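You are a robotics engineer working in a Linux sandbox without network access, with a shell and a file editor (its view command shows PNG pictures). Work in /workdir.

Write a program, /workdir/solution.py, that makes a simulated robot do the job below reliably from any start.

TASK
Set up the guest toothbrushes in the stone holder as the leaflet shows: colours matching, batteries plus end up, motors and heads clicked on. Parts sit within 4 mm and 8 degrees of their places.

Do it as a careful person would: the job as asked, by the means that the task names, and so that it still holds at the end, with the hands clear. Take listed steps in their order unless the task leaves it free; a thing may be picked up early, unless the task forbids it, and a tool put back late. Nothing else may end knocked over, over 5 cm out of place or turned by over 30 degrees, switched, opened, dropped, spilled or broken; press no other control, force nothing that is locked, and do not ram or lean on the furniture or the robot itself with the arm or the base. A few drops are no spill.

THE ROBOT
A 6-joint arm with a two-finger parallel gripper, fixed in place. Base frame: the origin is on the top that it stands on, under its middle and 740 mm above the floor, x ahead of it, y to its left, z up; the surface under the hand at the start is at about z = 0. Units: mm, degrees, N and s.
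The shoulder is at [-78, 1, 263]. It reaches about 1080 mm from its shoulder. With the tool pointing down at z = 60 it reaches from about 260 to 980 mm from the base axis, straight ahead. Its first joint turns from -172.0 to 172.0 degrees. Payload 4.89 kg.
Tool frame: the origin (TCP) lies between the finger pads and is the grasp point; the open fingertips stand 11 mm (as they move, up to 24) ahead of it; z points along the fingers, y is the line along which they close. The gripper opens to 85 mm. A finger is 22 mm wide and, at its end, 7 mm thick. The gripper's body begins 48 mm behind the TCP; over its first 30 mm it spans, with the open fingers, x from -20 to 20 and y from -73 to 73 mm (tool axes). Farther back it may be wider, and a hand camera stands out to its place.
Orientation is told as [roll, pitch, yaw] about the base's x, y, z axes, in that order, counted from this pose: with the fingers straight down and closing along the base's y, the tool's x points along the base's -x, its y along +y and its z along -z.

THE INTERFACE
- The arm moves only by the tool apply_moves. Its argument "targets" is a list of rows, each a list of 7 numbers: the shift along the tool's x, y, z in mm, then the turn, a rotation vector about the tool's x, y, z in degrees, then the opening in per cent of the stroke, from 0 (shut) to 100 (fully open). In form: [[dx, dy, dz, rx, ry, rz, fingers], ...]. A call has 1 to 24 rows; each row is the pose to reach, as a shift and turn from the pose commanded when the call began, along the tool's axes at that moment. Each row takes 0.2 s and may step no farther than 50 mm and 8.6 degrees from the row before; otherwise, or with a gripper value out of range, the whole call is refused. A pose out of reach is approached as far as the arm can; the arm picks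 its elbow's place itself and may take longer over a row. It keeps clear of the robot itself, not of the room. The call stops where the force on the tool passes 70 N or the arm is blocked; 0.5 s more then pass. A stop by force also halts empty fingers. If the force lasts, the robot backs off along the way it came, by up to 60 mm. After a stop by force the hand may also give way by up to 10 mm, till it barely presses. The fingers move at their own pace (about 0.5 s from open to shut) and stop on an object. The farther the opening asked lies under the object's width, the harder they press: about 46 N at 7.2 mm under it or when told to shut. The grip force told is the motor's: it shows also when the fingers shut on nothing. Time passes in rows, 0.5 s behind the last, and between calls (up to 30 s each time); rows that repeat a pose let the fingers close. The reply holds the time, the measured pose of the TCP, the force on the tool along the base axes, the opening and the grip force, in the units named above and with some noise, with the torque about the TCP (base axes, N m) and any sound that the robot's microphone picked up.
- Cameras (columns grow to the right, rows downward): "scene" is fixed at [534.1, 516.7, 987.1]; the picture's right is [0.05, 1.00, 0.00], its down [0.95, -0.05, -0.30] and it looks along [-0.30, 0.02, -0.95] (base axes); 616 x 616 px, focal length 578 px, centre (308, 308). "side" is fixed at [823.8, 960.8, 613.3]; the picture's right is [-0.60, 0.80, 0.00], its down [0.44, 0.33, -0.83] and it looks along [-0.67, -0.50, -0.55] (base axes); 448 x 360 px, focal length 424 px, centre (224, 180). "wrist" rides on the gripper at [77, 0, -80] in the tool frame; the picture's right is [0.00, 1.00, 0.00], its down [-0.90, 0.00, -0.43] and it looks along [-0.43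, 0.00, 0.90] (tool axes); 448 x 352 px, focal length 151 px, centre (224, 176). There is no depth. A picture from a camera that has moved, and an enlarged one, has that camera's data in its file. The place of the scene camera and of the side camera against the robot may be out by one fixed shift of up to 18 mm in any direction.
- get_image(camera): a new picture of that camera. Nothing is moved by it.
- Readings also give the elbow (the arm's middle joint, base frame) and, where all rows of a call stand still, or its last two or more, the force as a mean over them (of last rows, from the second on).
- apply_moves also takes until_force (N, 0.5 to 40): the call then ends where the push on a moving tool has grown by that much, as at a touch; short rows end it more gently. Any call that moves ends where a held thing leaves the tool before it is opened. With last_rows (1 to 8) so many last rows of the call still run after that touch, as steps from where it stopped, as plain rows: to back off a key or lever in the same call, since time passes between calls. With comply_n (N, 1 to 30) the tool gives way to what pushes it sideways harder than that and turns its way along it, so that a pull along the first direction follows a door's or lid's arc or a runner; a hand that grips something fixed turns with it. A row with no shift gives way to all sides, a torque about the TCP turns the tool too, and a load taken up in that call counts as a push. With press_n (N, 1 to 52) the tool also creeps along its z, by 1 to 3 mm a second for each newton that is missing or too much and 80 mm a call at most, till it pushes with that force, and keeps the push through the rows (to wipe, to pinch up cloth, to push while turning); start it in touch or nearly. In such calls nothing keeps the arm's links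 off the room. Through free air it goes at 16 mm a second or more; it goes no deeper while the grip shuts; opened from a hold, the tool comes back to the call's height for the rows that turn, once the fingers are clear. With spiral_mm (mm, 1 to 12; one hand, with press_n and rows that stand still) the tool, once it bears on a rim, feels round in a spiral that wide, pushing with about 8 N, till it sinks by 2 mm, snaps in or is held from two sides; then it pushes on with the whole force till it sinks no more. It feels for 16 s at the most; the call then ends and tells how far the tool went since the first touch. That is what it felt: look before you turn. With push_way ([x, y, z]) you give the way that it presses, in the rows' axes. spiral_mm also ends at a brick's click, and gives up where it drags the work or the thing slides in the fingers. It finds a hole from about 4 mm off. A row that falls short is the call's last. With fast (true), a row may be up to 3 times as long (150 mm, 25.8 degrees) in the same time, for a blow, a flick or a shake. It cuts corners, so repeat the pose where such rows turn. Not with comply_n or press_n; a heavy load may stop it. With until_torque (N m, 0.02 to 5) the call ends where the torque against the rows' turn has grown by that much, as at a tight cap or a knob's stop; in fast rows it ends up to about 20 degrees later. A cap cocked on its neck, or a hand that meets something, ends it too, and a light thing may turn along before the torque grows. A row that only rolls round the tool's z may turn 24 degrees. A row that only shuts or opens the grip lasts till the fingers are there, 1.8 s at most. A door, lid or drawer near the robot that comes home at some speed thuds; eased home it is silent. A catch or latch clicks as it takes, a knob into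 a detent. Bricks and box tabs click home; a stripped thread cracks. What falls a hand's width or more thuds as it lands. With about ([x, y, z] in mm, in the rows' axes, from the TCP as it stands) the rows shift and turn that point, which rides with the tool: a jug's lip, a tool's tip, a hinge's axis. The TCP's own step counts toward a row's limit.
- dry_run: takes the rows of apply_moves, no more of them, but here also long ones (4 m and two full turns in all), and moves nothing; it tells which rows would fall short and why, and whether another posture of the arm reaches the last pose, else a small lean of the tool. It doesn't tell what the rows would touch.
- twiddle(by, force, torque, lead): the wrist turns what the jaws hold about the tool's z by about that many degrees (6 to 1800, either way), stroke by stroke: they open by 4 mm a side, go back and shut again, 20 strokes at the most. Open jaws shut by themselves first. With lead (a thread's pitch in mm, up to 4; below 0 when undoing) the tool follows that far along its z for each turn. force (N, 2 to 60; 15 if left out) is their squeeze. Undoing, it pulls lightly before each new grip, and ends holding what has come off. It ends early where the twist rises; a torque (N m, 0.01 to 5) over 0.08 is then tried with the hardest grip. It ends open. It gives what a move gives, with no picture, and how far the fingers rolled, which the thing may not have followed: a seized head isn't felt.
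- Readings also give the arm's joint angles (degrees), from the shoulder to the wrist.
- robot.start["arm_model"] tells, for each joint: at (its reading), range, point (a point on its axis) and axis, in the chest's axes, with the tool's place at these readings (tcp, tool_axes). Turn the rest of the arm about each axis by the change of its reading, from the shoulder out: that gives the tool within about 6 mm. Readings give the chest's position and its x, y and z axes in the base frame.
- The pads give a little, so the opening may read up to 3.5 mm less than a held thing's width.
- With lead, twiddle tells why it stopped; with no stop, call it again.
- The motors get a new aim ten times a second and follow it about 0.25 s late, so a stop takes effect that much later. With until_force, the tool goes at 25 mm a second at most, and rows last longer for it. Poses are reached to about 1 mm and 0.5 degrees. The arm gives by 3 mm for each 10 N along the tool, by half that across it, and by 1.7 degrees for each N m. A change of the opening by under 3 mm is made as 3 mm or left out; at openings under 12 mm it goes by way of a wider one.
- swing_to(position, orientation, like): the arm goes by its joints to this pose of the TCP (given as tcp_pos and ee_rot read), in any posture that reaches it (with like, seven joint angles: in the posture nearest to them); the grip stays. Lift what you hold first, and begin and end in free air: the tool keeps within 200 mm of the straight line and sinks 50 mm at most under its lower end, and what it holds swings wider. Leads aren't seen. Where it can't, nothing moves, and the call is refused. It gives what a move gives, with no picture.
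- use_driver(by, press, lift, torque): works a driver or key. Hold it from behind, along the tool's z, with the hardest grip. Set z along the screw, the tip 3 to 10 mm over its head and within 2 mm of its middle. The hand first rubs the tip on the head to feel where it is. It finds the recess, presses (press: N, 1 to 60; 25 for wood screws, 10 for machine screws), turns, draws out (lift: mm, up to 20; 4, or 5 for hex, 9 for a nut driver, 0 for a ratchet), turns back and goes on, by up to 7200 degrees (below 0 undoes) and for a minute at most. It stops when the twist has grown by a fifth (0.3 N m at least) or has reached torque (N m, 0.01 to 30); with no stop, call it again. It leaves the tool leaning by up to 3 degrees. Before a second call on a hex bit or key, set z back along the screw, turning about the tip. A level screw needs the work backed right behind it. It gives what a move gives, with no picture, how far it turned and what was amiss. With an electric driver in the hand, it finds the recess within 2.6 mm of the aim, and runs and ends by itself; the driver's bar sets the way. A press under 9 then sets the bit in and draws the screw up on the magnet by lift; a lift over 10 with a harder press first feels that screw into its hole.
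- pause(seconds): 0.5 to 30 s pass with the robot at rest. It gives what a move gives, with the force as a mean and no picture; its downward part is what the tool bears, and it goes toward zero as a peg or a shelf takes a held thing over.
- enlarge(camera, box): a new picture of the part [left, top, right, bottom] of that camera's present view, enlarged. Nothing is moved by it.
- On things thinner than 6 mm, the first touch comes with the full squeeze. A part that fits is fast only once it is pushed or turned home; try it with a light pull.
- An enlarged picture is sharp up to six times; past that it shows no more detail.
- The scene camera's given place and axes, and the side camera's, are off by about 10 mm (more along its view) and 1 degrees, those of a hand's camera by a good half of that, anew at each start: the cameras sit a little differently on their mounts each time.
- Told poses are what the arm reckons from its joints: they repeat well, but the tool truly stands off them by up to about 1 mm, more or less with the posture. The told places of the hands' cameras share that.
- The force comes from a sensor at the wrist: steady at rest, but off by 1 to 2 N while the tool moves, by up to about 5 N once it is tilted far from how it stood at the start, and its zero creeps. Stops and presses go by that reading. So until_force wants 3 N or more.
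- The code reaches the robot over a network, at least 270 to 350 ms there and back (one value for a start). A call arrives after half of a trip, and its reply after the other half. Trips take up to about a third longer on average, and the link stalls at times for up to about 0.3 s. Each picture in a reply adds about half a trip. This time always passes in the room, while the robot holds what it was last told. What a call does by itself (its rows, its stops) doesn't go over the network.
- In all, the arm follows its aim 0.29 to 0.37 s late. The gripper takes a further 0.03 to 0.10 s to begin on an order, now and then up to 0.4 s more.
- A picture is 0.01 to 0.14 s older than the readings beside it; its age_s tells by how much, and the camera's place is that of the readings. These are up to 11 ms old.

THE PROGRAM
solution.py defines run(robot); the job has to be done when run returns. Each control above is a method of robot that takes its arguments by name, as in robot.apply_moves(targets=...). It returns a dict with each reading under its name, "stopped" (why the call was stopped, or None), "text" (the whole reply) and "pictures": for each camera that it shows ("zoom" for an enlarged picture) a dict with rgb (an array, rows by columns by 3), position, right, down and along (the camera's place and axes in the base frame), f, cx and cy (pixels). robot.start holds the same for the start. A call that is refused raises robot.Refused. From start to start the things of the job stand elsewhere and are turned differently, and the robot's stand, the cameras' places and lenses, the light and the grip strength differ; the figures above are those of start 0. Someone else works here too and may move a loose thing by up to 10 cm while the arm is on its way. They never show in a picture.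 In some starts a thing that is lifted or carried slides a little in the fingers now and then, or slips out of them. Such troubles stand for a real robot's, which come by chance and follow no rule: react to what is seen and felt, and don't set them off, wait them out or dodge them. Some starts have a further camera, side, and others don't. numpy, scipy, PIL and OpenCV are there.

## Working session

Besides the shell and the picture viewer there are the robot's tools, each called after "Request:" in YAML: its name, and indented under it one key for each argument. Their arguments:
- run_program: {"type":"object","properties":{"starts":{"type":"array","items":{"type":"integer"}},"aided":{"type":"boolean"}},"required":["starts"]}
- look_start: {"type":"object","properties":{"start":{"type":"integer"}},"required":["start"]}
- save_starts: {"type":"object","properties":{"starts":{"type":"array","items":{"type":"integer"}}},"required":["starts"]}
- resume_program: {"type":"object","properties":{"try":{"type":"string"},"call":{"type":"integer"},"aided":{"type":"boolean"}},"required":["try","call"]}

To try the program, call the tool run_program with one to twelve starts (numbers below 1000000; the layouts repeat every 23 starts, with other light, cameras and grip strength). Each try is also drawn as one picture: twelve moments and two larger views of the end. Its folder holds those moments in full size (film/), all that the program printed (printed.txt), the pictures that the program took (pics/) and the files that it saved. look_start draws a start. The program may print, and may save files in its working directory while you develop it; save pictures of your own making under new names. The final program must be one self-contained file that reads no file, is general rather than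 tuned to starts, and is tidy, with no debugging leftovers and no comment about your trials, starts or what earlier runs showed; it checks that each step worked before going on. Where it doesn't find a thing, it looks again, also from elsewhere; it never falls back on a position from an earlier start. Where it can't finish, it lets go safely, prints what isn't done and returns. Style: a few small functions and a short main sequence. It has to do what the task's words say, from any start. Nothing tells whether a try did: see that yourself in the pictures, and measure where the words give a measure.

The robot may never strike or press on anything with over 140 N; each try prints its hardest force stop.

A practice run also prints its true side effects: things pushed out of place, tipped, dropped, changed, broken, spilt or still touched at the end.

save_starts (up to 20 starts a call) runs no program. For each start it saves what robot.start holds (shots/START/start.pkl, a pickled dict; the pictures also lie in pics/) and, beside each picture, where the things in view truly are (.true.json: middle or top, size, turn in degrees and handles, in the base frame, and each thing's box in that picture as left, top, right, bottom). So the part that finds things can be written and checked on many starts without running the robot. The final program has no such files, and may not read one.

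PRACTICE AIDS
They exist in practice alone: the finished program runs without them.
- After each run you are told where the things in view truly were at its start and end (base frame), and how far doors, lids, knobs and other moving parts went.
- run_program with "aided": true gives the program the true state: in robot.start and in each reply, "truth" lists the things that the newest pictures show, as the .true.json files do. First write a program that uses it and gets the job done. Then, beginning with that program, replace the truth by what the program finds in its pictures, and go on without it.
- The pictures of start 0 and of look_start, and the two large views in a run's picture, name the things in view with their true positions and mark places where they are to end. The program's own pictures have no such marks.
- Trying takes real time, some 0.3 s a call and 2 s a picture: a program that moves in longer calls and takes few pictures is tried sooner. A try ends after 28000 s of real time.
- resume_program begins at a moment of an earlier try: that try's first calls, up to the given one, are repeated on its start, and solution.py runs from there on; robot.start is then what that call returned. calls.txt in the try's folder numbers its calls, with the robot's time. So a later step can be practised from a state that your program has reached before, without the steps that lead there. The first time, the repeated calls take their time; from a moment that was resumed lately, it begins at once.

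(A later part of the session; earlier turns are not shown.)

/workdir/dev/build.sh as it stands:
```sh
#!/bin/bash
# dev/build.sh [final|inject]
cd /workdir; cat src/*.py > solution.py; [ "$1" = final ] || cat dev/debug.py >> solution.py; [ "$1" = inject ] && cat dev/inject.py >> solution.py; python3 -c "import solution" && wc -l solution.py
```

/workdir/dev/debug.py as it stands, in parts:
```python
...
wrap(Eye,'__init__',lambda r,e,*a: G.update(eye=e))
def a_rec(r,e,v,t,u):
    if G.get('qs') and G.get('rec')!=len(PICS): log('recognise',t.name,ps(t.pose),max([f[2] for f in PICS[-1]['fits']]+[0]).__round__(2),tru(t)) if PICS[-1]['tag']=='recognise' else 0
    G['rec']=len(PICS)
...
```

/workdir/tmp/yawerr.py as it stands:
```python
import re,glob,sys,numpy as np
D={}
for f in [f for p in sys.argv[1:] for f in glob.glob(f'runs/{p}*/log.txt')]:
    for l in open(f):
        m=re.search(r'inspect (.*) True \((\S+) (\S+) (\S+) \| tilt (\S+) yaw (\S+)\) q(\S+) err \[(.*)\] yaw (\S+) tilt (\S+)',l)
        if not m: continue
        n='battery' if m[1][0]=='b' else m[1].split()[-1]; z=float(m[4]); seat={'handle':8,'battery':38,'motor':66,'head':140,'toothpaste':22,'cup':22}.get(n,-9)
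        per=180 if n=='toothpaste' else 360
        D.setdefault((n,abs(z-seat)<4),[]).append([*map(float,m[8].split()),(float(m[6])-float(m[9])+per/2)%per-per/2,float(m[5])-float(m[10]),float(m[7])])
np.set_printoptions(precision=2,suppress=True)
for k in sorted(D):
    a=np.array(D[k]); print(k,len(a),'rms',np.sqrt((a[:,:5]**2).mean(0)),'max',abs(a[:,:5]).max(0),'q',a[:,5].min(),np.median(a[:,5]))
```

Request:
run_program:
  starts: [2,4,16,12,18,22,19,21,3,6]
  aided: true

```text
start 2: the program ran to its end; ended at 20 s after 5 calls; force stops 0; side effects: none; picture: runs/018_start2/film.png
truly, at the start (base frame, mm): stone holder middle [359.0, 417.0, 19.0], turned 35.0 degrees; brush handle middle [99.0, 610.0, 34.0], turned 137.0 degrees; battery middle [199.0, 628.0, 25.0], turned -132.0 degrees; brush handle middle [335.0, 157.0, 34.0], turned -47.0 degrees; battery middle [254.0, 575.0, 25.0], turned 100.0 degrees; travel toothpaste middle [332.0, 716.0, 49.0], turned 69.0 degrees; rinsing cup middle [170.0, 466.0, 38.0], turned -62.0 degrees; brush motor middle [175.0, 356.0, 14.0], turned -128.0 degrees; brush head middle [151.0, 801.0, 58.0], turned 82.0 degrees; brush motor middle [229.0, 247.0, 14.0], turned 26.0 degrees; brush head middle [157.0, 846.0, 58.0], turned 82.0 degrees
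truly, at the end (base frame, mm): stone holder middle [359.0, 417.0, 19.0], turned 35.0 degrees; brush handle middle [99.0, 610.0, 34.0], turned 137.0 degrees; battery middle [199.0, 628.0, 25.0], turned -132.0 degrees; brush handle middle [335.0, 157.0, 34.0], turned -47.0 degrees; battery middle [254.0, 575.0, 25.0], turned 100.0 degrees; travel toothpaste middle [332.0, 716.0, 49.0], turned 69.0 degrees; rinsing cup middle [170.0, 466.0, 38.0], turned -62.0 degrees; brush motor middle [175.0, 356.0, 14.0], turned -128.0 degrees; brush head middle [151.0, 801.0, 58.0], turned 82.0 degrees; brush motor middle [229.0, 247.0, 14.0], turned 26.0 degrees; brush head middle [157.0, 846.0, 58.0], turned 82.0 degrees; peg block middle [145.0, 778.0, 16.0], turned 82.0 degrees
(Spy(robot))
         ~~~~^^^^^^^^^^^^
  File "solution.py", line 1375, in run
    eye.get_bearings()
    ~~~~~~~~~~~~~~~~^^
  File "solution.py", line 1413, in g
    try: r=f(*a,**k)
           ~^^^^^^^^
  File "solution.py", line 972, in get_bearings
    self.recognise(wide[-1], holder, play=LEVEL)
    ~~~~~~~~~~~~~~^^^^^^^^^^^^^^^^^^^^^^^^^^^^^^
  File "solution.py", line 1415, in g
    after(r,*a,**k); return r
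    ~~~~~^^^^^^^^^^
TypeError: a_rec() got an unexpected keyword argument 'play'

start 4: the program ran to its end; ended at 26 s after 5 calls; force stops 0; side effects: none; picture: runs/018_start4/film.png
truly, at the start (base frame, mm): stone holder middle [224.0, 479.0, 19.0], turned -92.0 degrees; brush handle middle [337.0, 457.0, 34.0], turned 71.0 degrees; battery middle [135.0, 858.0, 25.0], turned 4.0 degrees; brush handle middle [106.0, 357.0, 34.0], turned 71.0 degrees; battery middle [108.0, 597.0, 25.0], turned 177.0 degrees; travel toothpaste middle [365.0, 755.0, 49.0], turned -112.0 degrees; rinsing cup middle [358.0, 589.0, 38.0], turned 72.0 degrees; brush motor middle [85.0, 499.0, 14.0], turned -65.0 degrees; brush head middle [250.0, 727.0, 58.0], turned 86.0 degrees; brush motor middle [116.0, 237.0, 14.0], turned 7.0 degrees; brush head middle [253.0, 773.0, 58.0], turned 86.0 degrees; peg block middle [246.0, 704.0, 16.0], turned 86.0 degrees; leaflet middle [-109.0, 446.0, 133.0], turned 82.0 degrees
truly, at the end (base frame, mm): stone holder middle [224.0, 479.0, 19.0], turned -92.0 degrees; brush handle middle [337.0, 457.0, 34.0], turned 71.0 degrees; battery middle [135.0, 858.0, 25.0], turned 4.0 degrees; brush handle middle [106.0, 357.0, 34.0], turned 71.0 degrees; battery middle [108.0, 597.0, 25.0], turned 177.0 degrees; travel toothpaste middle [365.0, 755.0, 49.0], turned -112.0 degrees; rinsing cup middle [358.0, 589.0, 38.0], turned 72.0 degrees; brush motor middle [85.0, 499.0, 14.0], turned -65.0 degrees; brush head middle [250.0, 727.0, 58.0], turned 86.0 degrees; brush motor middle [116.0, 237.0, 14.0], turned 7.0 degrees; brush head middle [253.0, 773.0, 58.0], turned 86.0 degrees; peg block middle [246.0,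 704.0, 16.0], turned 86.0 degrees
(Spy(robot))
         ~~~~^^^^^^^^^^^^
  File "solution.py", line 1375, in run
    eye.get_bearings()
    ~~~~~~~~~~~~~~~~^^
  File "solution.py", line 1413, in g
    try: r=f(*a,**k)
           ~^^^^^^^^
  File "solution.py", line 972, in get_bearings
    self.recognise(wide[-1], holder, play=LEVEL)
    ~~~~~~~~~~~~~~^^^^^^^^^^^^^^^^^^^^^^^^^^^^^^
  File "solution.py", line 1415, in g
    after(r,*a,**k); return r
    ~~~~~^^^^^^^^^^
TypeError: a_rec() got an unexpected keyword argument 'play'

start 16: the program ran to its end; ended at 20 s after 5 calls; force stops 0; side effects: none; picture: runs/018_start16/film.png
truly, at the start (base frame, mm): stone holder middle [326.0, 644.0, 19.0], turned -136.0 degrees; brush handle middle [370.0, 287.0, 34.0], turned -118.0 degrees; battery middle [149.0, 500.0, 25.0], turned -81.0 degrees; brush handle middle [110.0, 325.0, 34.0], turned 69.0 degrees; battery middle [303.0, 938.0, 25.0], turned 77.0 degrees; travel toothpaste middle [160.0, 667.0, 49.0], turned 105.0 degrees; rinsing cup middle [394.0, 836.0, 38.0], turned 52.0 degrees; brush motor middle [240.0, 384.0, 14.0], turned 73.0 degrees; brush head middle [128.0, 823.0, 58.0], turned 94.0 degrees; brush motor middle [385.0, 487.0, 14.0], turned -27.0 degrees; brush head middle [125.0, 869.0, 58.0], turned 94.0 degrees
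truly, at the end (base frame, mm): stone holder middle [326.0, 644.0, 19.0], turned -136.0 degrees; brush handle middle [370.0, 287.0, 34.0], turned -118.0 degrees; battery middle [149.0, 500.0, 25.0], turned -81.0 degrees; brush handle middle [110.0, 325.0, 34.0], turned 69.0 degrees; battery middle [303.0, 938.0, 25.0], turned 77.0 degrees; travel toothpaste middle [160.0, 667.0, 49.0], turned 105.0 degrees; rinsing cup middle [394.0, 836.0, 38.0], turned 52.0 degrees; brush motor middle [240.0, 384.0, 14.0], turned 73.0 degrees; brush head middle [128.0, 823.0, 58.0], turned 94.0 degrees; brush motor middle [385.0, 487.0, 14.0], turned -27.0 degrees; brush head middle [125.0, 869.0, 58.0], turned 94.0 degrees; peg block middle [127.0, 800.0, 16.0], turned 94.0 degrees
(Spy(robot))
         ~~~~^^^^^^^^^^^^
  File "solution.py", line 1375, in run
    eye.get_bearings()
    ~~~~~~~~~~~~~~~~^^
  File "solution.py", line 1413, in g
    try: r=f(*a,**k)
           ~^^^^^^^^
  File "solution.py", line 972, in get_bearings
    self.recognise(wide[-1], holder, play=LEVEL)
    ~~~~~~~~~~~~~~^^^^^^^^^^^^^^^^^^^^^^^^^^^^^^
  File "solution.py", line 1415, in g
    after(r,*a,**k); return r
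    ~~~~~^^^^^^^^^^
TypeError: a_rec() got an unexpected keyword argument 'play'

start 12: the program ran to its end; ended at 19 s after 5 calls; force stops 0; side effects: none; picture: runs/018_start12/film.png
truly, at the start (base frame, mm): stone holder middle [470.0, -136.0, 19.0], turned 40.0 degrees; brush handle middle [236.0, -140.0, 34.0], turned -167.0 degrees; battery middle [438.0, -292.0, 25.0], turned -166.0 degrees; brush handle middle [458.0, 32.0, 34.0], turned 122.0 degrees; battery middle [676.0, -330.0, 25.0], turned -90.0 degrees; travel toothpaste middle [877.0, -410.0, 49.0], turned -63.0 degrees; rinsing cup middle [923.0, -270.0, 38.0], turned 0.0 degrees; brush motor middle [497.0, -255.0, 14.0], turned 144.0 degrees; brush head middle [775.0, -265.0, 58.0], turned -34.0 degrees; brush motor middle [598.0, -214.0, 14.0], turned 147.0 degrees; brush head middle [813.0, -290.0, 58.0], turned -34.0 degrees
truly, at the end (base frame, mm): stone holder middle [470.0, -136.0, 19.0], turned 40.0 degrees; brush handle middle [236.0, -140.0, 34.0], turned -167.0 degrees; battery middle [438.0, -292.0, 25.0], turned -166.0 degrees; brush handle middle [458.0, 32.0, 34.0], turned 122.0 degrees; battery middle [676.0, -330.0, 25.0], turned -90.0 degrees; travel toothpaste middle [877.0, -410.0, 49.0], turned -63.0 degrees; rinsing cup middle [923.0, -270.0, 38.0], turned 0.0 degrees; brush motor middle [497.0, -255.0, 14.0], turned 144.0 degrees; brush head middle [775.0, -265.0, 58.0], turned -34.0 degrees; brush motor middle [598.0, -214.0, 14.0], turned 147.0 degrees; brush head middle [813.0, -290.0, 58.0], turned -34.0 degrees; peg block middle [757.0, -250.0, 16.0], turned -34.0 degrees
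(Spy(robot))
         ~~~~^^^^^^^^^^^^
  File "solution.py", line 1375, in run
    eye.get_bearings()
    ~~~~~~~~~~~~~~~~^^
  File "solution.py", line 1413, in g
    try: r=f(*a,**k)
           ~^^^^^^^^
  File "solution.py", line 972, in get_bearings
    self.recognise(wide[-1], holder, play=LEVEL)
    ~~~~~~~~~~~~~~^^^^^^^^^^^^^^^^^^^^^^^^^^^^^^
  File "solution.py", line 1415, in g
    after(r,*a,**k); return r
    ~~~~~^^^^^^^^^^
TypeError: a_rec() got an unexpected keyword argument 'play'

start 18: the program ran to its end; ended at 20 s after 5 calls; force stops 0; side effects: none; picture: runs/018_start18/film.png
truly, at the start (base frame, mm): stone holder middle [402.0, 458.0, 19.0], turned -121.0 degrees; brush handle middle [274.0, 267.0, 34.0], turned -115.0 degrees; battery middle [362.0, 804.0, 25.0], turned -150.0 degrees; brush handle middle [478.0, 151.0, 34.0], turned 138.0 degrees; battery middle [480.0, 724.0, 25.0], turned 57.0 degrees; travel toothpaste middle [323.0, 697.0, 49.0], turned -102.0 degrees; rinsing cup middle [52.0, 819.0, 38.0], turned 21.0 degrees; brush motor middle [368.0, 192.0, 14.0], turned -27.0 degrees; brush head middle [209.0, 680.0, 58.0], turned 98.0 degrees; brush motor middle [166.0, 382.0, 14.0], turned -68.0 degrees; brush head middle [203.0, 725.0, 58.0], turned 98.0 degrees; peg block middle [210.0, 657.0, 16.0], turned 98.0 degrees; leaflet middle [-32.0, 435.0, 133.0], turned 85.0 degrees
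truly, at the end (base frame, mm): stone holder middle [402.0, 458.0, 19.0], turned -121.0 degrees; brush handle middle [274.0, 267.0, 34.0], turned -115.0 degrees; battery middle [362.0, 804.0, 25.0], turned -150.0 degrees; brush handle middle [478.0, 151.0, 34.0], turned 138.0 degrees; battery middle [480.0, 724.0, 25.0], turned 57.0 degrees; travel toothpaste middle [323.0, 697.0, 49.0], turned -102.0 degrees; rinsing cup middle [52.0, 819.0, 38.0], turned 21.0 degrees; brush motor middle [368.0, 192.0, 14.0], turned -27.0 degrees; brush head middle [209.0, 680.0, 58.0], turned 98.0 degrees; brush motor middle [166.0, 382.0, 14.0], turned -68.0 degrees; brush head middle [203.0, 725.0, 58.0], turned 98.0 degrees; peg block middle [210.0, 657.0, 16.0], turned 98.0 degrees
(Spy(robot))
         ~~~~^^^^^^^^^^^^
  File "solution.py", line 1375, in run
    eye.get_bearings()
    ~~~~~~~~~~~~~~~~^^
  File "solution.py", line 1413, in g
    try: r=f(*a,**k)
           ~^^^^^^^^
  File "solution.py", line 972, in get_bearings
    self.recognise(wide[-1], holder, play=LEVEL)
    ~~~~~~~~~~~~~~^^^^^^^^^^^^^^^^^^^^^^^^^^^^^^
  File "solution.py", line 1415, in g
    after(r,*a,**k); return r
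    ~~~~~^^^^^^^^^^
TypeError: a_rec() got an unexpected keyword argument 'play'

start 22: the program ran to its end; ended at 19 s after 5 calls; force stops 0; side effects: none; picture: runs/018_start22/film.png
truly, at the start (base frame, mm): stone holder middle [196.0, 387.0, 19.0], turned -112.0 degrees; brush handle middle [81.0, 531.0, 34.0], turned -55.0 degrees; battery middle [208.0, 636.0, 25.0], turned 131.0 degrees; brush handle middle [336.0, 385.0, 34.0], turned 83.0 degrees; battery middle [329.0, 605.0, 25.0], turned 86.0 degrees; travel toothpaste middle [26.0, 748.0, 49.0], turned -90.0 degrees; rinsing cup middle [106.0, 845.0, 38.0], turned 174.0 degrees; brush motor middle [166.0, 185.0, 14.0], turned 67.0 degrees; brush head middle [95.0, 702.0, 58.0], turned 97.0 degrees; brush motor middle [344.0, 242.0, 14.0], turned -18.0 degrees; brush head middle [90.0, 747.0, 58.0], turned 97.0 degrees; leaflet middle [-106.0, 521.0, 133.0], turned 90.0 degrees; peg block middle [96.0, 679.0, 16.0], turned 97.0 degrees
truly, at the end (base frame, mm): stone holder middle [196.0, 387.0, 19.0], turned -112.0 degrees; brush handle middle [81.0, 531.0, 34.0], turned -55.0 degrees; battery middle [208.0, 636.0, 25.0], turned 131.0 degrees; brush handle middle [336.0, 385.0, 34.0], turned 83.0 degrees; battery middle [329.0, 605.0, 25.0], turned 86.0 degrees; travel toothpaste middle [26.0, 748.0, 49.0], turned -90.0 degrees; rinsing cup middle [106.0, 845.0, 38.0], turned 174.0 degrees; brush motor middle [166.0, 185.0, 14.0], turned 67.0 degrees; brush head middle [95.0, 702.0, 58.0], turned 97.0 degrees; brush motor middle [344.0, 242.0, 14.0], turned -18.0 degrees; brush head middle [90.0, 747.0, 58.0], turned 97.0 degrees; peg block middle [96.0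, 679.0, 16.0], turned 97.0 degrees; leaflet middle [-106.0, 521.0, 133.0], turned 90.0 degrees
(Spy(robot))
         ~~~~^^^^^^^^^^^^
  File "solution.py", line 1375, in run
    eye.get_bearings()
    ~~~~~~~~~~~~~~~~^^
  File "solution.py", line 1413, in g
    try: r=f(*a,**k)
           ~^^^^^^^^
  File "solution.py", line 972, in get_bearings
    self.recognise(wide[-1], holder, play=LEVEL)
    ~~~~~~~~~~~~~~^^^^^^^^^^^^^^^^^^^^^^^^^^^^^^
  File "solution.py", line 1415, in g
    after(r,*a,**k); return r
    ~~~~~^^^^^^^^^^
TypeError: a_rec() got an unexpected keyword argument 'play'

start 19: the program ran to its end; ended at 17 s after 5 calls; force stops 0; side effects: none; picture: runs/018_start19/film.png
truly, at the start (base frame, mm): stone holder middle [179.0, 460.0, 19.0], turned 82.0 degrees; brush handle middle [65.0, 573.0, 34.0], turned -4.0 degrees; battery middle [310.0, 819.0, 25.0], turned 70.0 degrees; brush handle middle [299.0, 527.0, 34.0], turned -3.0 degrees; battery middle [197.0, 621.0, 25.0], turned -48.0 degrees; travel toothpaste middle [5.0, 526.0, 49.0], turned -67.0 degrees; rinsing cup middle [86.0, 887.0, 38.0], turned -124.0 degrees; brush motor middle [77.0, 383.0, 14.0], turned -99.0 degrees; brush head middle [76.0, 735.0, 58.0], turned 93.0 degrees; brush motor middle [11.0, 383.0, 14.0], turned -80.0 degrees; brush head middle [74.0, 781.0, 58.0], turned 93.0 degrees
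truly, at the end (base frame, mm): stone holder middle [179.0, 460.0, 19.0], turned 82.0 degrees; brush handle middle [65.0, 573.0, 34.0], turned -4.0 degrees; battery middle [310.0, 819.0, 25.0], turned 70.0 degrees; brush handle middle [299.0, 527.0, 34.0], turned -3.0 degrees; battery middle [197.0, 621.0, 25.0], turned -48.0 degrees; travel toothpaste middle [5.0, 526.0, 49.0], turned -67.0 degrees; rinsing cup middle [86.0, 887.0, 38.0], turned -124.0 degrees; brush motor middle [77.0, 383.0, 14.0], turned -99.0 degrees; brush head middle [76.0, 735.0, 58.0], turned 93.0 degrees; brush motor middle [11.0, 383.0, 14.0], turned -80.0 degrees; brush head middle [74.0, 781.0, 58.0], turned 93.0 degrees; peg block middle [75.0, 712.0, 16.0], turned 93.0 degrees
(Spy(robot))
         ~~~~^^^^^^^^^^^^
  File "solution.py", line 1375, in run
    eye.get_bearings()
    ~~~~~~~~~~~~~~~~^^
  File "solution.py", line 1413, in g
    try: r=f(*a,**k)
           ~^^^^^^^^
  File "solution.py", line 972, in get_bearings
    self.recognise(wide[-1], holder, play=LEVEL)
    ~~~~~~~~~~~~~~^^^^^^^^^^^^^^^^^^^^^^^^^^^^^^
  File "solution.py", line 1415, in g
    after(r,*a,**k); return r
    ~~~~~^^^^^^^^^^
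TypeError: a_rec() got an unexpected keyword argument 'play'

start 21: the program ran to its end; ended at 28 s after 7 calls; force stops 0; side effects: none; picture: runs/018_start21/film.png
truly, at the start (base frame, mm): stone holder middle [264.0, 452.0, 19.0], turned -99.0 degrees; brush handle middle [402.0, 308.0, 34.0], turned -154.0 degrees; battery middle [389.0, 711.0, 25.0], turned -59.0 degrees; brush handle middle [220.0, 177.0, 34.0], turned -90.0 degrees; battery middle [385.0, 399.0, 25.0], turned 166.0 degrees; travel toothpaste middle [435.0, 711.0, 49.0], turned -131.0 degrees; rinsing cup middle [176.0, 666.0, 38.0], turned -5.0 degrees; brush motor middle [371.0, 231.0, 14.0], turned 175.0 degrees; brush head middle [261.0, 719.0, 58.0], turned 89.0 degrees; brush motor middle [189.0, 286.0, 14.0], turned 155.0 degrees; brush head middle [262.0, 765.0, 58.0], turned 89.0 degrees; leaflet middle [-64.0, 373.0, 133.0], turned 85.0 degrees
truly, at the end (base frame, mm): stone holder middle [264.0, 452.0, 19.0], turned -99.0 degrees; brush handle middle [402.0, 308.0, 34.0], turned -154.0 degrees; battery middle [389.0, 711.0, 25.0], turned -59.0 degrees; brush handle middle [220.0, 177.0, 34.0], turned -90.0 degrees; battery middle [385.0, 399.0, 25.0], turned 166.0 degrees; travel toothpaste middle [435.0, 711.0, 49.0], turned -131.0 degrees; rinsing cup middle [176.0, 666.0, 38.0], turned -5.0 degrees; brush motor middle [371.0, 231.0, 14.0], turned 175.0 degrees; brush head middle [261.0, 719.0, 58.0], turned 89.0 degrees; brush motor middle [189.0, 286.0, 14.0], turned 155.0 degrees; brush head middle [262.0, 765.0, 58.0], turned 89.0 degrees; peg block middle [259.0, 696.0, 16.0], turned 89.0 degrees; leaflet middle [-64.0, 373.0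, 133.0], turned 85.0 degrees
(Spy(robot))
         ~~~~^^^^^^^^^^^^
  File "solution.py", line 1375, in run
    eye.get_bearings()
    ~~~~~~~~~~~~~~~~^^
  File "solution.py", line 1413, in g
    try: r=f(*a,**k)
           ~^^^^^^^^
  File "solution.py", line 972, in get_bearings
    self.recognise(wide[-1], holder, play=LEVEL)
    ~~~~~~~~~~~~~~^^^^^^^^^^^^^^^^^^^^^^^^^^^^^^
  File "solution.py", line 1415, in g
    after(r,*a,**k); return r
    ~~~~~^^^^^^^^^^
TypeError: a_rec() got an unexpected keyword argument 'play'

start 3: the program ran to its end; ended at 27 s after 7 calls; force stops 0; side effects: none; picture: runs/018_start3/film.png
truly, at the start (base frame, mm): stone holder middle [253.0, 516.0, 19.0], turned 10.0 degrees; brush handle middle [266.0, 218.0, 34.0], turned 5.0 degrees; battery middle [177.0, 619.0, 25.0], turned 69.0 degrees; brush handle middle [236.0, 335.0, 34.0], turned 131.0 degrees; battery middle [227.0, 678.0, 25.0], turned 148.0 degrees; travel toothpaste middle [56.0, 706.0, 49.0], turned -141.0 degrees; rinsing cup middle [-9.0, 824.0, 38.0], turned -65.0 degrees; brush motor middle [151.0, 371.0, 14.0], turned -39.0 degrees; brush head middle [270.0, 816.0, 58.0], turned 85.0 degrees; brush motor middle [436.0, 364.0, 14.0], turned -121.0 degrees; brush head middle [274.0, 862.0, 58.0], turned 85.0 degrees; leaflet middle [-106.0, 404.0, 133.0], turned 92.0 degrees
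truly, at the end (base frame, mm): stone holder middle [253.0, 516.0, 19.0], turned 10.0 degrees; brush handle middle [266.0, 218.0, 34.0], turned 5.0 degrees; battery middle [177.0, 619.0, 25.0], turned 69.0 degrees; brush handle middle [236.0, 335.0, 34.0], turned 131.0 degrees; battery middle [227.0, 678.0, 25.0], turned 148.0 degrees; travel toothpaste middle [56.0, 706.0, 49.0], turned -141.0 degrees; rinsing cup middle [-9.0, 824.0, 38.0], turned -65.0 degrees; brush motor middle [151.0, 371.0, 14.0], turned -39.0 degrees; brush head middle [270.0, 816.0, 58.0], turned 85.0 degrees; brush motor middle [436.0, 364.0, 14.0], turned -121.0 degrees; brush head middle [274.0, 862.0, 58.0], turned 85.0 degrees; peg block middle [266.0, 793.0, 16.0], turned 85.0 degrees
(Spy(robot))
         ~~~~^^^^^^^^^^^^
  File "solution.py", line 1375, in run
    eye.get_bearings()
    ~~~~~~~~~~~~~~~~^^
  File "solution.py", line 1413, in g
    try: r=f(*a,**k)
           ~^^^^^^^^
  File "solution.py", line 972, in get_bearings
    self.recognise(wide[-1], holder, play=LEVEL)
    ~~~~~~~~~~~~~~^^^^^^^^^^^^^^^^^^^^^^^^^^^^^^
  File "solution.py", line 1415, in g
    after(r,*a,**k); return r
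    ~~~~~^^^^^^^^^^
TypeError: a_rec() got an unexpected keyword argument 'play'

start 6: the simulator could not run this start; take another
```

```bash
cd /workdir && sed -i 's/def a_rec(r,e,v,t,u):/def a_rec(r,e,v,t,*a,**k):/' dev/debug.py && dev/build.sh
```

```text
1448 solution.py
```

Request:
run_program:
  starts: [18]
  aided: true

```text
start 18: the program ran to its end; ended at 1107 s after 707 calls; force stops 0; side effects: none; picture: runs/019_start18/film.png
truly, at the start (base frame, mm): stone holder middle [402.0, 458.0, 19.0], turned -121.0 degrees; brush handle middle [274.0, 267.0, 34.0], turned -115.0 degrees; battery middle [362.0, 804.0, 25.0], turned -150.0 degrees; brush handle middle [478.0, 151.0, 34.0], turned 138.0 degrees; battery middle [480.0, 724.0, 25.0], turned 57.0 degrees; travel toothpaste middle [323.0, 697.0, 49.0], turned -102.0 degrees; rinsing cup middle [52.0, 819.0, 38.0], turned 21.0 degrees; brush motor middle [368.0, 192.0, 14.0], turned -27.0 degrees; brush head middle [209.0, 680.0, 58.0], turned 98.0 degrees; brush motor middle [166.0, 382.0, 14.0], turned -68.0 degrees; brush head middle [203.0, 725.0, 58.0], turned 98.0 degrees; peg block middle [210.0, 657.0, 16.0], turned 98.0 degrees; leaflet middle [-32.0, 435.0, 133.0], turned 85.0 degrees
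truly, at the end (base frame, mm): stone holder middle [402.0, 458.0, 19.0], turned -121.0 degrees; brush handle middle [449.0, 535.0, 42.0], turned -145.0 degrees; battery middle [449.0, 536.0, 63.0], turned 148.0 degrees; brush handle middle [419.0, 485.0, 42.0], turned 150.0 degrees; battery middle [419.0, 485.0, 63.0], turned 17.0 degrees; travel toothpaste middle [391.0, 440.0, 71.0], turned -121.0 degrees; rinsing cup middle [360.0, 389.0, 60.0], turned -15.0 degrees; brush motor middle [449.0, 535.0, 111.0], turned -122.0 degrees; brush head middle [447.0, 536.0, 178.0], turned -121.0 degrees; brush motor middle [419.0, 485.0, 111.0], turned -120.0 degrees; brush head middle [417.0, 487.0, 178.0], turned -121.0 degrees
The cup: it slipped out of the fingers.
The set is complete.
```

Request:
run_program:
  starts: [2,4,16,12,22,19,21,3]
  aided: true

```text
start 2: the program ran to its end; ended at 1218 s after 767 calls; force stops 0; side effects: none; picture: runs/020_start2/film.png
truly, at the start (base frame, mm): stone holder middle [359.0, 417.0, 19.0], turned 35.0 degrees; brush handle middle [99.0, 610.0, 34.0], turned 137.0 degrees; battery middle [199.0, 628.0, 25.0], turned -132.0 degrees; brush handle middle [335.0, 157.0, 34.0], turned -47.0 degrees; battery middle [254.0, 575.0, 25.0], turned 100.0 degrees; travel toothpaste middle [332.0, 716.0, 49.0], turned 69.0 degrees; rinsing cup middle [170.0, 466.0, 38.0], turned -62.0 degrees; brush motor middle [175.0, 356.0, 14.0], turned -128.0 degrees; brush head middle [151.0, 801.0, 58.0], turned 82.0 degrees; brush motor middle [229.0, 247.0, 14.0], turned 26.0 degrees; brush head middle [157.0, 846.0, 58.0], turned 82.0 degrees
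truly, at the end (base frame, mm): stone holder middle [359.0, 417.0, 19.0], turned 35.0 degrees; brush handle middle [285.0, 364.0, 42.0], turned 100.0 degrees; battery middle [285.0, 364.0, 63.0], turned -172.0 degrees; brush handle middle [333.0, 398.0, 42.0], turned -41.0 degrees; battery middle [333.0, 398.0, 63.0], turned 67.0 degrees; travel toothpaste middle [376.0, 429.0, 71.0], turned 35.0 degrees; rinsing cup middle [425.0, 464.0, 60.0], turned -62.0 degrees; brush motor middle [285.0, 364.0, 111.0], turned 34.0 degrees; brush head middle [287.0, 362.0, 178.0], turned 34.0 degrees; brush motor middle [333.0, 398.0, 111.0], turned 37.0 degrees; brush head middle [334.0, 396.0, 178.0], turned 35.0 degrees; leaflet middle [-59.0, 586.0, 133.0], turned 93.0 degrees; peg block middle [145.0, 778.0, 16.0], turned 82.0 degrees
The set is complete.

start 4: the program ran to its end; ended at 984 s after 637 calls; force stops 0; side effects: none; picture: runs/020_start4/film.png
truly, at the start (base frame, mm): stone holder middle [224.0, 479.0, 19.0], turned -92.0 degrees; brush handle middle [337.0, 457.0, 34.0], turned 71.0 degrees; battery middle [135.0, 858.0, 25.0], turned 4.0 degrees; brush handle middle [106.0, 357.0, 34.0], turned 71.0 degrees; battery middle [108.0, 597.0, 25.0], turned 177.0 degrees; travel toothpaste middle [365.0, 755.0, 49.0], turned -112.0 degrees; rinsing cup middle [358.0, 589.0, 38.0], turned 72.0 degrees; brush motor middle [85.0, 499.0, 14.0], turned -65.0 degrees; brush head middle [250.0, 727.0, 58.0], turned 86.0 degrees; brush motor middle [116.0, 237.0, 14.0], turned 7.0 degrees; brush head middle [253.0, 773.0, 58.0], turned 86.0 degrees; peg block middle [246.0, 704.0, 16.0], turned 86.0 degrees; leaflet middle [-109.0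, 446.0, 133.0], turned 82.0 degrees
truly, at the end (base frame, mm): stone holder middle [224.0, 479.0, 19.0], turned -92.0 degrees; brush handle middle [227.0, 569.0, 42.0], turned 74.0 degrees; battery middle [225.0, 512.0, 63.0], turned -93.0 degrees; brush handle middle [225.0, 512.0, 42.0], turned 42.0 degrees; battery middle [227.0, 569.0, 63.0], turned 157.0 degrees; travel toothpaste middle [222.0, 457.0, 71.0], turned -93.0 degrees; rinsing cup middle [220.0, 399.0, 60.0], turned 35.0 degrees; brush motor middle [227.0, 569.0, 111.0], turned -92.0 degrees; brush head middle [225.0, 570.0, 178.0], turned -92.0 degrees; brush motor middle [225.0, 512.0, 111.0], turned -92.0 degrees; brush head middle [223.0, 512.0, 178.0], turned -92.0 degrees; leaflet middle [-109.0, 446.0, 133.0], turned 82.0 degrees; peg block middle [246.0, 705.0, 16.0], turned 86.0 degrees
The set is complete.

start 16: the program ran to its end; ended at 1063 s after 691 calls; force stops 0; side effects: none; picture: runs/020_start16/film.png
truly, at the start (base frame, mm): stone holder middle [326.0, 644.0, 19.0], turned -136.0 degrees; brush handle middle [370.0, 287.0, 34.0], turned -118.0 degrees; battery middle [149.0, 500.0, 25.0], turned -81.0 degrees; brush handle middle [110.0, 325.0, 34.0], turned 69.0 degrees; battery middle [303.0, 938.0, 25.0], turned 77.0 degrees; travel toothpaste middle [160.0, 667.0, 49.0], turned 105.0 degrees; rinsing cup middle [394.0, 836.0, 38.0], turned 52.0 degrees; brush motor middle [240.0, 384.0, 14.0], turned 73.0 degrees; brush head middle [128.0, 823.0, 58.0], turned 94.0 degrees; brush motor middle [385.0, 487.0, 14.0], turned -27.0 degrees; brush head middle [125.0, 869.0, 58.0], turned 94.0 degrees
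truly, at the end (base frame, mm): stone holder middle [326.0, 644.0, 19.0], turned -136.0 degrees; brush handle middle [390.0, 707.0, 42.0], turned -154.0 degrees; battery middle [391.0, 707.0, 63.0], turned -144.0 degrees; brush handle middle [349.0, 666.0, 42.0], turned 133.0 degrees; battery middle [348.0, 667.0, 63.0], turned 21.0 degrees; travel toothpaste middle [310.0, 628.0, 71.0], turned 44.0 degrees; rinsing cup middle [268.0, 588.0, 60.0], turned 67.0 degrees; brush motor middle [390.0, 707.0, 111.0], turned -136.0 degrees; brush head middle [389.0, 709.0, 178.0], turned -136.0 degrees; brush motor middle [349.0, 666.0, 111.0], turned -137.0 degrees; brush head middle [347.0, 668.0, 178.0], turned -135.0 degrees; peg block middle [127.0, 800.0, 16.0], turned 94.0 degrees
The orange motor: it slipped out of the fingers.
The set is complete.

start 12: the program ran to its end; ended at 1257 s after 763 calls; force stops 0; side effects: none; picture: runs/020_start12/film.png
truly, at the start (base frame, mm): stone holder middle [470.0, -136.0, 19.0], turned 40.0 degrees; brush handle middle [236.0, -140.0, 34.0], turned -167.0 degrees; battery middle [438.0, -292.0, 25.0], turned -166.0 degrees; brush handle middle [458.0, 32.0, 34.0], turned 122.0 degrees; battery middle [676.0, -330.0, 25.0], turned -90.0 degrees; travel toothpaste middle [877.0, -410.0, 49.0], turned -63.0 degrees; rinsing cup middle [923.0, -270.0, 38.0], turned 0.0 degrees; brush motor middle [497.0, -255.0, 14.0], turned 144.0 degrees; brush head middle [775.0, -265.0, 58.0], turned -34.0 degrees; brush motor middle [598.0, -214.0, 14.0], turned 147.0 degrees; brush head middle [813.0, -290.0, 58.0], turned -34.0 degrees
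truly, at the end (base frame, mm): stone holder middle [470.0, -136.0, 19.0], turned 40.0 degrees; brush handle middle [400.0, -193.0, 42.0], turned -128.0 degrees; battery middle [401.0, -194.0, 63.0], turned -173.0 degrees; brush handle middle [446.0, -157.0, 42.0], turned 86.0 degrees; battery middle [445.0, -156.0, 63.0], turned -129.0 degrees; travel toothpaste middle [488.0, -122.0, 71.0], turned -140.0 degrees; rinsing cup middle [532.0, -85.0, 60.0], turned -64.0 degrees; brush motor middle [400.0, -193.0, 111.0], turned 41.0 degrees; brush head middle [402.0, -195.0, 178.0], turned 40.0 degrees; brush motor middle [446.0, -157.0, 111.0], turned 38.0 degrees; brush head middle [447.0, -158.0, 178.0], turned 39.0 degrees; peg block middle [757.0, -250.0, 16.0], turned -34.0 degrees; leaflet middle [799.0, -20.0, 133.0], turned -52.0 degrees
The teal motor: it slipped out of the fingers.
The set is complete.

start 22: the program ran to its end; ended at 1049 s after 672 calls; force stops 0; side effects: none; picture: runs/020_start22/film.png
truly, at the start (base frame, mm): stone holder middle [196.0, 387.0, 19.0], turned -112.0 degrees; brush handle middle [81.0, 531.0, 34.0], turned -55.0 degrees; battery middle [208.0, 636.0, 25.0], turned 131.0 degrees; brush handle middle [336.0, 385.0, 34.0], turned 83.0 degrees; battery middle [329.0, 605.0, 25.0], turned 86.0 degrees; travel toothpaste middle [26.0, 748.0, 49.0], turned -90.0 degrees; rinsing cup middle [106.0, 845.0, 38.0], turned 174.0 degrees; brush motor middle [166.0, 185.0, 14.0], turned 67.0 degrees; brush head middle [95.0, 702.0, 58.0], turned 97.0 degrees; brush motor middle [344.0, 242.0, 14.0], turned -18.0 degrees; brush head middle [90.0, 747.0, 58.0], turned 97.0 degrees; leaflet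 middle [-106.0, 521.0, 133.0], turned 90.0 degrees; peg block middle [96.0, 679.0, 16.0], turned 97.0 degrees
truly, at the end (base frame, mm): stone holder middle [196.0, 387.0, 19.0], turned -112.0 degrees; brush handle middle [229.0, 471.0, 42.0], turned -78.0 degrees; battery middle [230.0, 472.0, 63.0], turned 99.0 degrees; brush handle middle [208.0, 417.0, 42.0], turned 111.0 degrees; battery middle [209.0, 417.0, 63.0], turned 52.0 degrees; travel toothpaste middle [187.0, 366.0, 71.0], turned -112.0 degrees; rinsing cup middle [166.0, 313.0, 60.0], turned 56.0 degrees; brush motor middle [229.0, 471.0, 111.0], turned -111.0 degrees; brush head middle [227.0, 472.0, 178.0], turned -112.0 degrees; brush motor middle [208.0, 417.0, 111.0], turned -111.0 degrees; brush head middle [206.0, 418.0, 178.0], turned -112.0 degrees; peg block middle [96.0, 679.0, 16.0], turned 97.0 degrees; leaflet middle [-106.0, 521.0, 133.0], turned 90.0 degrees
The set is complete.

start 19: the program ran to its end; ended at 1053 s after 699 calls; force stops 0; side effects: none; picture: runs/020_start19/film.png
truly, at the start (base frame, mm): stone holder middle [179.0, 460.0, 19.0], turned 82.0 degrees; brush handle middle [65.0, 573.0, 34.0], turned -4.0 degrees; battery middle [310.0, 819.0, 25.0], turned 70.0 degrees; brush handle middle [299.0, 527.0, 34.0], turned -3.0 degrees; battery middle [197.0, 621.0, 25.0], turned -48.0 degrees; travel toothpaste middle [5.0, 526.0, 49.0], turned -67.0 degrees; rinsing cup middle [86.0, 887.0, 38.0], turned -124.0 degrees; brush motor middle [77.0, 383.0, 14.0], turned -99.0 degrees; brush head middle [76.0, 735.0, 58.0], turned 93.0 degrees; brush motor middle [11.0, 383.0, 14.0], turned -80.0 degrees; brush head middle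 [74.0, 781.0, 58.0], turned 93.0 degrees
truly, at the end (base frame, mm): stone holder middle [179.0, 460.0, 19.0], turned 82.0 degrees; brush handle middle [167.0, 371.0, 42.0], turned 5.0 degrees; battery middle [166.0, 371.0, 63.0], turned 32.0 degrees; brush handle middle [175.0, 429.0, 42.0], turned 4.0 degrees; battery middle [175.0, 429.0, 63.0], turned -85.0 degrees; travel toothpaste middle [182.0, 482.0, 71.0], turned -97.0 degrees; rinsing cup middle [191.0, 539.0, 60.0], turned 148.0 degrees; brush motor middle [167.0, 371.0, 111.0], turned 81.0 degrees; brush head middle [169.0, 371.0, 178.0], turned 81.0 degrees; brush motor middle [175.0, 429.0, 111.0], turned 83.0 degrees; brush head middle [177.0, 428.0, 178.0], turned 82.0 degrees; leaflet middle [-162.0, 341.0, 133.0], turned 97.0 degrees; peg block middle [75.0, 711.0, 16.0], turned 93.0 degrees
The set is complete.

start 21: the program ran to its end; ended at 1058 s after 645 calls; force stops 0; side effects: none; picture: runs/020_start21/film.png
truly, at the start (base frame, mm): stone holder middle [264.0, 452.0, 19.0], turned -99.0 degrees; brush handle middle [402.0, 308.0, 34.0], turned -154.0 degrees; battery middle [389.0, 711.0, 25.0], turned -59.0 degrees; brush handle middle [220.0, 177.0, 34.0], turned -90.0 degrees; battery middle [385.0, 399.0, 25.0], turned 166.0 degrees; travel toothpaste middle [435.0, 711.0, 49.0], turned -131.0 degrees; rinsing cup middle [176.0, 666.0, 38.0], turned -5.0 degrees; brush motor middle [371.0, 231.0, 14.0], turned 175.0 degrees; brush head middle [261.0, 719.0, 58.0], turned 89.0 degrees; brush motor middle [189.0, 286.0, 14.0], turned 155.0 degrees; brush head middle [262.0, 765.0, 58.0], turned 89.0 degrees; leaflet middle [-64.0, 373.0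, 133.0], turned 85.0 degrees
truly, at the end (base frame, mm): stone holder middle [264.0, 452.0, 19.0], turned -99.0 degrees; brush handle middle [279.0, 542.0, 42.0], turned -151.0 degrees; battery middle [279.0, 542.0, 63.0], turned -95.0 degrees; brush handle middle [269.0, 485.0, 42.0], turned -37.0 degrees; battery middle [269.0, 485.0, 63.0], turned 171.0 degrees; travel toothpaste middle [262.0, 430.0, 71.0], turned -100.0 degrees; rinsing cup middle [251.0, 372.0, 60.0], turned -41.0 degrees; brush motor middle [279.0, 542.0, 111.0], turned -98.0 degrees; brush head middle [277.0, 542.0, 178.0], turned -100.0 degrees; brush motor middle [269.0, 485.0, 111.0], turned -100.0 degrees; brush head middle [267.0, 485.0, 178.0], turned -100.0 degrees; peg block middle [259.0, 696.0, 16.0], turned 89.0 degrees; leaflet middle [-64.0, 373.0, 133.0], turned 85.0 degrees
The set is complete.

start 3: the program ran to its end; ended at 1059 s after 680 calls; force stops 0; side effects: none; picture: runs/020_start3/film.png
truly, at the start (base frame, mm): stone holder middle [253.0, 516.0, 19.0], turned 10.0 degrees; brush handle middle [266.0, 218.0, 34.0], turned 5.0 degrees; battery middle [177.0, 619.0, 25.0], turned 69.0 degrees; brush handle middle [236.0, 335.0, 34.0], turned 131.0 degrees; battery middle [227.0, 678.0, 25.0], turned 148.0 degrees; travel toothpaste middle [56.0, 706.0, 49.0], turned -141.0 degrees; rinsing cup middle [-9.0, 824.0, 38.0], turned -65.0 degrees; brush motor middle [151.0, 371.0, 14.0], turned -39.0 degrees; brush head middle [270.0, 816.0, 58.0], turned 85.0 degrees; brush motor middle [436.0, 364.0, 14.0], turned -121.0 degrees; brush head middle [274.0, 862.0, 58.0], turned 85.0 degrees; leaflet middle [-106.0, 404.0,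 133.0], turned 92.0 degrees
truly, at the end (base frame, mm): stone holder middle [253.0, 516.0, 19.0], turned 10.0 degrees; brush handle middle [165.0, 501.0, 42.0], turned 59.0 degrees; battery middle [222.0, 510.0, 63.0], turned 44.0 degrees; brush handle middle [223.0, 510.0, 42.0], turned 142.0 degrees; battery middle [165.0, 501.0, 63.0], turned 156.0 degrees; travel toothpaste middle [275.0, 520.0, 71.0], turned -171.0 degrees; rinsing cup middle [333.0, 529.0, 60.0], turned -70.0 degrees; brush motor middle [165.0, 501.0, 111.0], turned 11.0 degrees; brush head middle [165.0, 499.0, 178.0], turned 10.0 degrees; brush motor middle [223.0, 510.0, 111.0], turned 9.0 degrees; brush head middle [223.0, 508.0, 178.0], turned 10.0 degrees; peg block middle [266.0, 793.0, 16.0], turned 85.0 degrees; leaflet middle [-106.0, 404.0, 133.0], turned 92.0 degrees
The set is complete.
```

```bash
cd /workdir; cp -r src tmp/src_v20; grep -hE "PRINT|False \(|SHORT|PLAN none|cpu" runs/020*/log.txt runs/019*/log.txt | grep -v pressed | cut -c1-170; python3 tmp/yawerr.py 019 020; dev/build.sh inject
```

```text
316|119 PRINT The teal motor: it slipped out of the fingers.
763|214 PRINT The set is complete.
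763|214 cpu 124 wall 962
343|96 PRINT The orange motor: it slipped out of the fingers.
691|168 PRINT The set is complete.
691|168 cpu 115 wall 824
699|168 PRINT The set is complete.
699|168 cpu 106 wall 807
767|210 PRINT The set is complete.
767|210 cpu 121 wall 924
2|-1  SHORT apply_moves row 7 (row 7: joint 4 at its end (1 is at the shoulder); short by 24.0 mm and 1.0 degrees)
645|161 PRINT The set is complete.
645|161 cpu 101 wall 818
672|175 PRINT The set is complete.
672|175 cpu 110 wall 804
2|-1  SHORT apply_moves row 6 (row 6: joint 4 at its end (1 is at the shoulder); short by 10.0 mm and 1.0 degrees)
680|186 PRINT The set is complete.
680|186 cpu 110 wall 828
637|161 PRINT The set is complete.
637|161 cpu 111 wall 785
603|159 PRINT The cup: it slipped out of the fingers.
707|183 PRINT The set is complete.
707|183 cpu 115 wall 799
('battery', False) 18 rms [  0.57   0.51   0.5  111.31   0.  ] max [  1.1   1.    0.5 174.3   0. ] q 0.79 0.86
('battery', True) 18 rms [  0.89   0.74   0.6  113.35   2.22] max [  1.7   1.6   1.3 177.1   4. ] q 0.69 0.73
('cup', False) 9 rms [ 0.6   0.52  0.5  85.2   0.  ] max [  0.9   0.8   0.5 180.    0. ] q 0.59 0.82
('cup', True) 10 rms [ 0.47  0.45  0.6  83.54  0.24] max [  0.8   1.    1.1 177.    0.5] q 0.75 0.94
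('handle', False) 18 rms [  0.45   0.45   0.4  101.82   0.  ] max [  0.8   1.    0.4 166.2   0. ] q 0.69 0.865
('handle', True) 18 rms [  0.64   0.52   0.68 101.94   0.59] max [  1.3   0.9   1.4 171.9   1.6] q 0.74 0.835
('head', False) 18 rms [0.42 0.48 1.31 1.11 0.16] max [0.9 1.  1.7 3.4 0.4] q 0.71 0.87
('head', True) 37 rms [0.55 0.47 1.17 1.32 0.24] max [1.4 1.  2.4 3.7 0.5] q 0.71 0.89
('motor', False) 42 rms [ 0.6   0.59  0.4  32.32  0.16] max [ 1.5  1.7  1.2 89.6  0.4] q 0.67 0.83
('motor', True) 37 rms [0.77 0.68 0.3  2.15 0.61] max [1.5 1.5 0.8 9.6 2.5] q 0.5 0.74
('toothpaste', False) 10 rms [0.52 0.37 0.4  0.9  0.  ] max [0.9 0.6 0.4 1.9 0. ] q 0.68 0.86
('toothpaste', True) 18 rms [0.51 0.44 0.75 1.04 0.5 ] max [1.2 0.8 1.7 2.1 1.9] q 0.69 0.835
1470 solution.py
```

Request:
run_program:
  starts: [0,13,5]
  aided: true

```text
start 0: the program ran to its end; ended at 1679 s after 998 calls; force stops 0; side effects: none; picture: runs/021_start0/film.png
truly, at the start (base frame, mm): stone holder middle [216.0, 516.0, 19.0], turned 83.0 degrees; brush handle middle [162.0, 319.0, 34.0], turned -5.0 degrees; battery middle [75.0, 515.0, 25.0], turned 2.0 degrees; brush handle middle [84.0, 162.0, 34.0], turned -30.0 degrees; battery middle [249.0, 854.0, 25.0], turned 68.0 degrees; travel toothpaste middle [76.0, 830.0, 49.0], turned 73.0 degrees; rinsing cup middle [365.0, 505.0, 38.0], turned -90.0 degrees; brush motor middle [94.0, 591.0, 14.0], turned 92.0 degrees; brush head middle [154.0, 818.0, 58.0], turned 82.0 degrees; brush motor middle [115.0, 339.0, 14.0], turned -91.0 degrees; brush head middle [161.0, 864.0, 58.0], turned 82.0 degrees; leaflet middle [-73.0, 513.0, 133.0], turned 84.0 degrees; peg block middle [149.0, 796.0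, 16.0], turned 82.0 degrees
truly, at the end (base frame, mm): stone holder middle [216.0, 516.0, 19.0], turned 83.0 degrees; brush handle middle [206.0, 426.0, 42.0], turned 1.0 degrees; battery middle [206.0, 426.0, 63.0], turned -40.0 degrees; brush handle middle [213.0, 485.0, 42.0], turned -19.0 degrees; battery middle [213.0, 485.0, 63.0], turned -52.0 degrees; travel toothpaste middle [320.0, 578.0, 49.0], turned 177.0 degrees; rinsing cup middle [226.0, 597.0, 60.0], turned -72.0 degrees; brush motor middle [215.0, 448.0, 114.0], turned 5.0 degrees; brush head middle [154.0, 818.0, 58.0], turned 82.0 degrees; brush motor middle [213.0, 485.0, 111.0], turned 83.0 degrees; brush head middle [215.0, 485.0, 178.0], turned 83.0 degrees; leaflet middle [-73.0, 513.0, 133.0], turned 84.0 degrees; peg block middle [149.0, 796.0, 16.0], turned 82.0 degrees
The battery for the orange handle: it slipped out of the fingers.
Gave up
not found: teal motor
Gave up
not found: toothpaste
Not done: teal motor, teal head, toothpaste

start 13: the program ran to its end; ended at 1520 s after 992 calls; force stops 0; side effects: none; picture: runs/021_start13/film.png
truly, at the start (base frame, mm): stone holder middle [496.0, -182.0, 19.0], turned -6.0 degrees; brush handle middle [664.0, -233.0, 34.0], turned 10.0 degrees; battery middle [740.0, -231.0, 25.0], turned 51.0 degrees; brush handle middle [331.0, -281.0, 34.0], turned -126.0 degrees; battery middle [424.0, -246.0, 25.0], turned 24.0 degrees; travel toothpaste middle [514.0, -75.0, 49.0], turned -151.0 degrees; rinsing cup middle [777.0, -380.0, 38.0], turned -73.0 degrees; brush motor middle [374.0, -78.0, 14.0], turned 145.0 degrees; brush head middle [764.0, -130.0, 58.0], turned -13.0 degrees; brush motor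 middle [413.0, -355.0, 14.0], turned -118.0 degrees; brush head middle [809.0, -140.0, 58.0], turned -13.0 degrees; peg block middle [742.0, -123.0, 16.0], turned -13.0 degrees
truly, at the end (base frame, mm): stone holder middle [496.0, -182.0, 19.0], turned -6.0 degrees; brush handle middle [407.0, -174.0, 42.0], turned 36.0 degrees; battery middle [465.0, -180.0, 63.0], turned 42.0 degrees; brush handle middle [465.0, -179.0, 42.0], turned -119.0 degrees; battery middle [407.0, -174.0, 63.0], turned 27.0 degrees; travel toothpaste middle [519.0, -184.0, 71.0], turned 174.0 degrees; rinsing cup middle [576.0, -190.0, 60.0], turned -152.0 degrees; brush motor middle [407.0, -174.0, 111.0], turned -7.0 degrees; brush head middle [407.0, -176.0, 178.0], turned -6.0 degrees; brush motor middle [465.0, -179.0, 111.0], turned -5.0 degrees; brush head middle [465.0, -182.0, 178.0], turned -5.0 degrees; leaflet middle [581.0, 139.0, 133.0], turned -4.0 degrees; peg block middle [742.0, -123.0, 16.0], turned -13.0 degrees
The teal motor: it slipped out of the fingers.
The set is complete.

start 5: the program ran to its end; ended at 1383 s after 895 calls; force stops 0; side effects: none; picture: runs/021_start5/film.png
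truly, at the start (base frame, mm): stone holder middle [234.0, 533.0, 19.0], turned 9.0 degrees; brush handle middle [260.0, 169.0, 34.0], turned -136.0 degrees; battery middle [203.0, 680.0, 25.0], turned -138.0 degrees; brush handle middle [213.0, 364.0, 34.0], turned -23.0 degrees; battery middle [53.0, 642.0, 25.0], turned 42.0 degrees; travel toothpaste middle [269.0, 873.0, 49.0], turned -162.0 degrees; rinsing cup middle [42.0, 770.0, 38.0], turned 72.0 degrees; brush motor middle [271.0, 253.0, 14.0], turned -31.0 degrees; brush head middle [143.0, 827.0, 58.0], turned 87.0 degrees; brush motor middle [-14.0, 313.0, 14.0], turned -31.0 degrees; brush head middle [146.0, 872.0, 58.0], turned 87.0 degrees
truly, at the end (base frame, mm): stone holder middle [234.0, 533.0, 19.0], turned 9.0 degrees; brush handle middle [145.0, 520.0, 42.0], turned -141.0 degrees; battery middle [202.0, 529.0, 63.0], turned -86.0 degrees; brush handle middle [202.0, 529.0, 42.0], turned -24.0 degrees; battery middle [145.0, 519.0, 63.0], turned 48.0 degrees; travel toothpaste middle [255.0, 537.0, 71.0], turned 8.0 degrees; rinsing cup middle [314.0, 546.0, 60.0], turned -83.0 degrees; brush motor middle [145.0, 520.0, 111.0], turned 6.0 degrees; brush head middle [146.0, 517.0, 178.0], turned 8.0 degrees; brush motor middle [202.0, 529.0, 111.0], turned 10.0 degrees; brush head middle [202.0, 527.0, 178.0], turned 8.0 degrees; peg block middle [140.0, 804.0, 16.0], turned 87.0 degrees; leaflet middle [-180.0, 621.0, 133.0], turned 87.0 degrees
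The battery for the orange handle: it slipped out of the fingers.
The set is complete.
```

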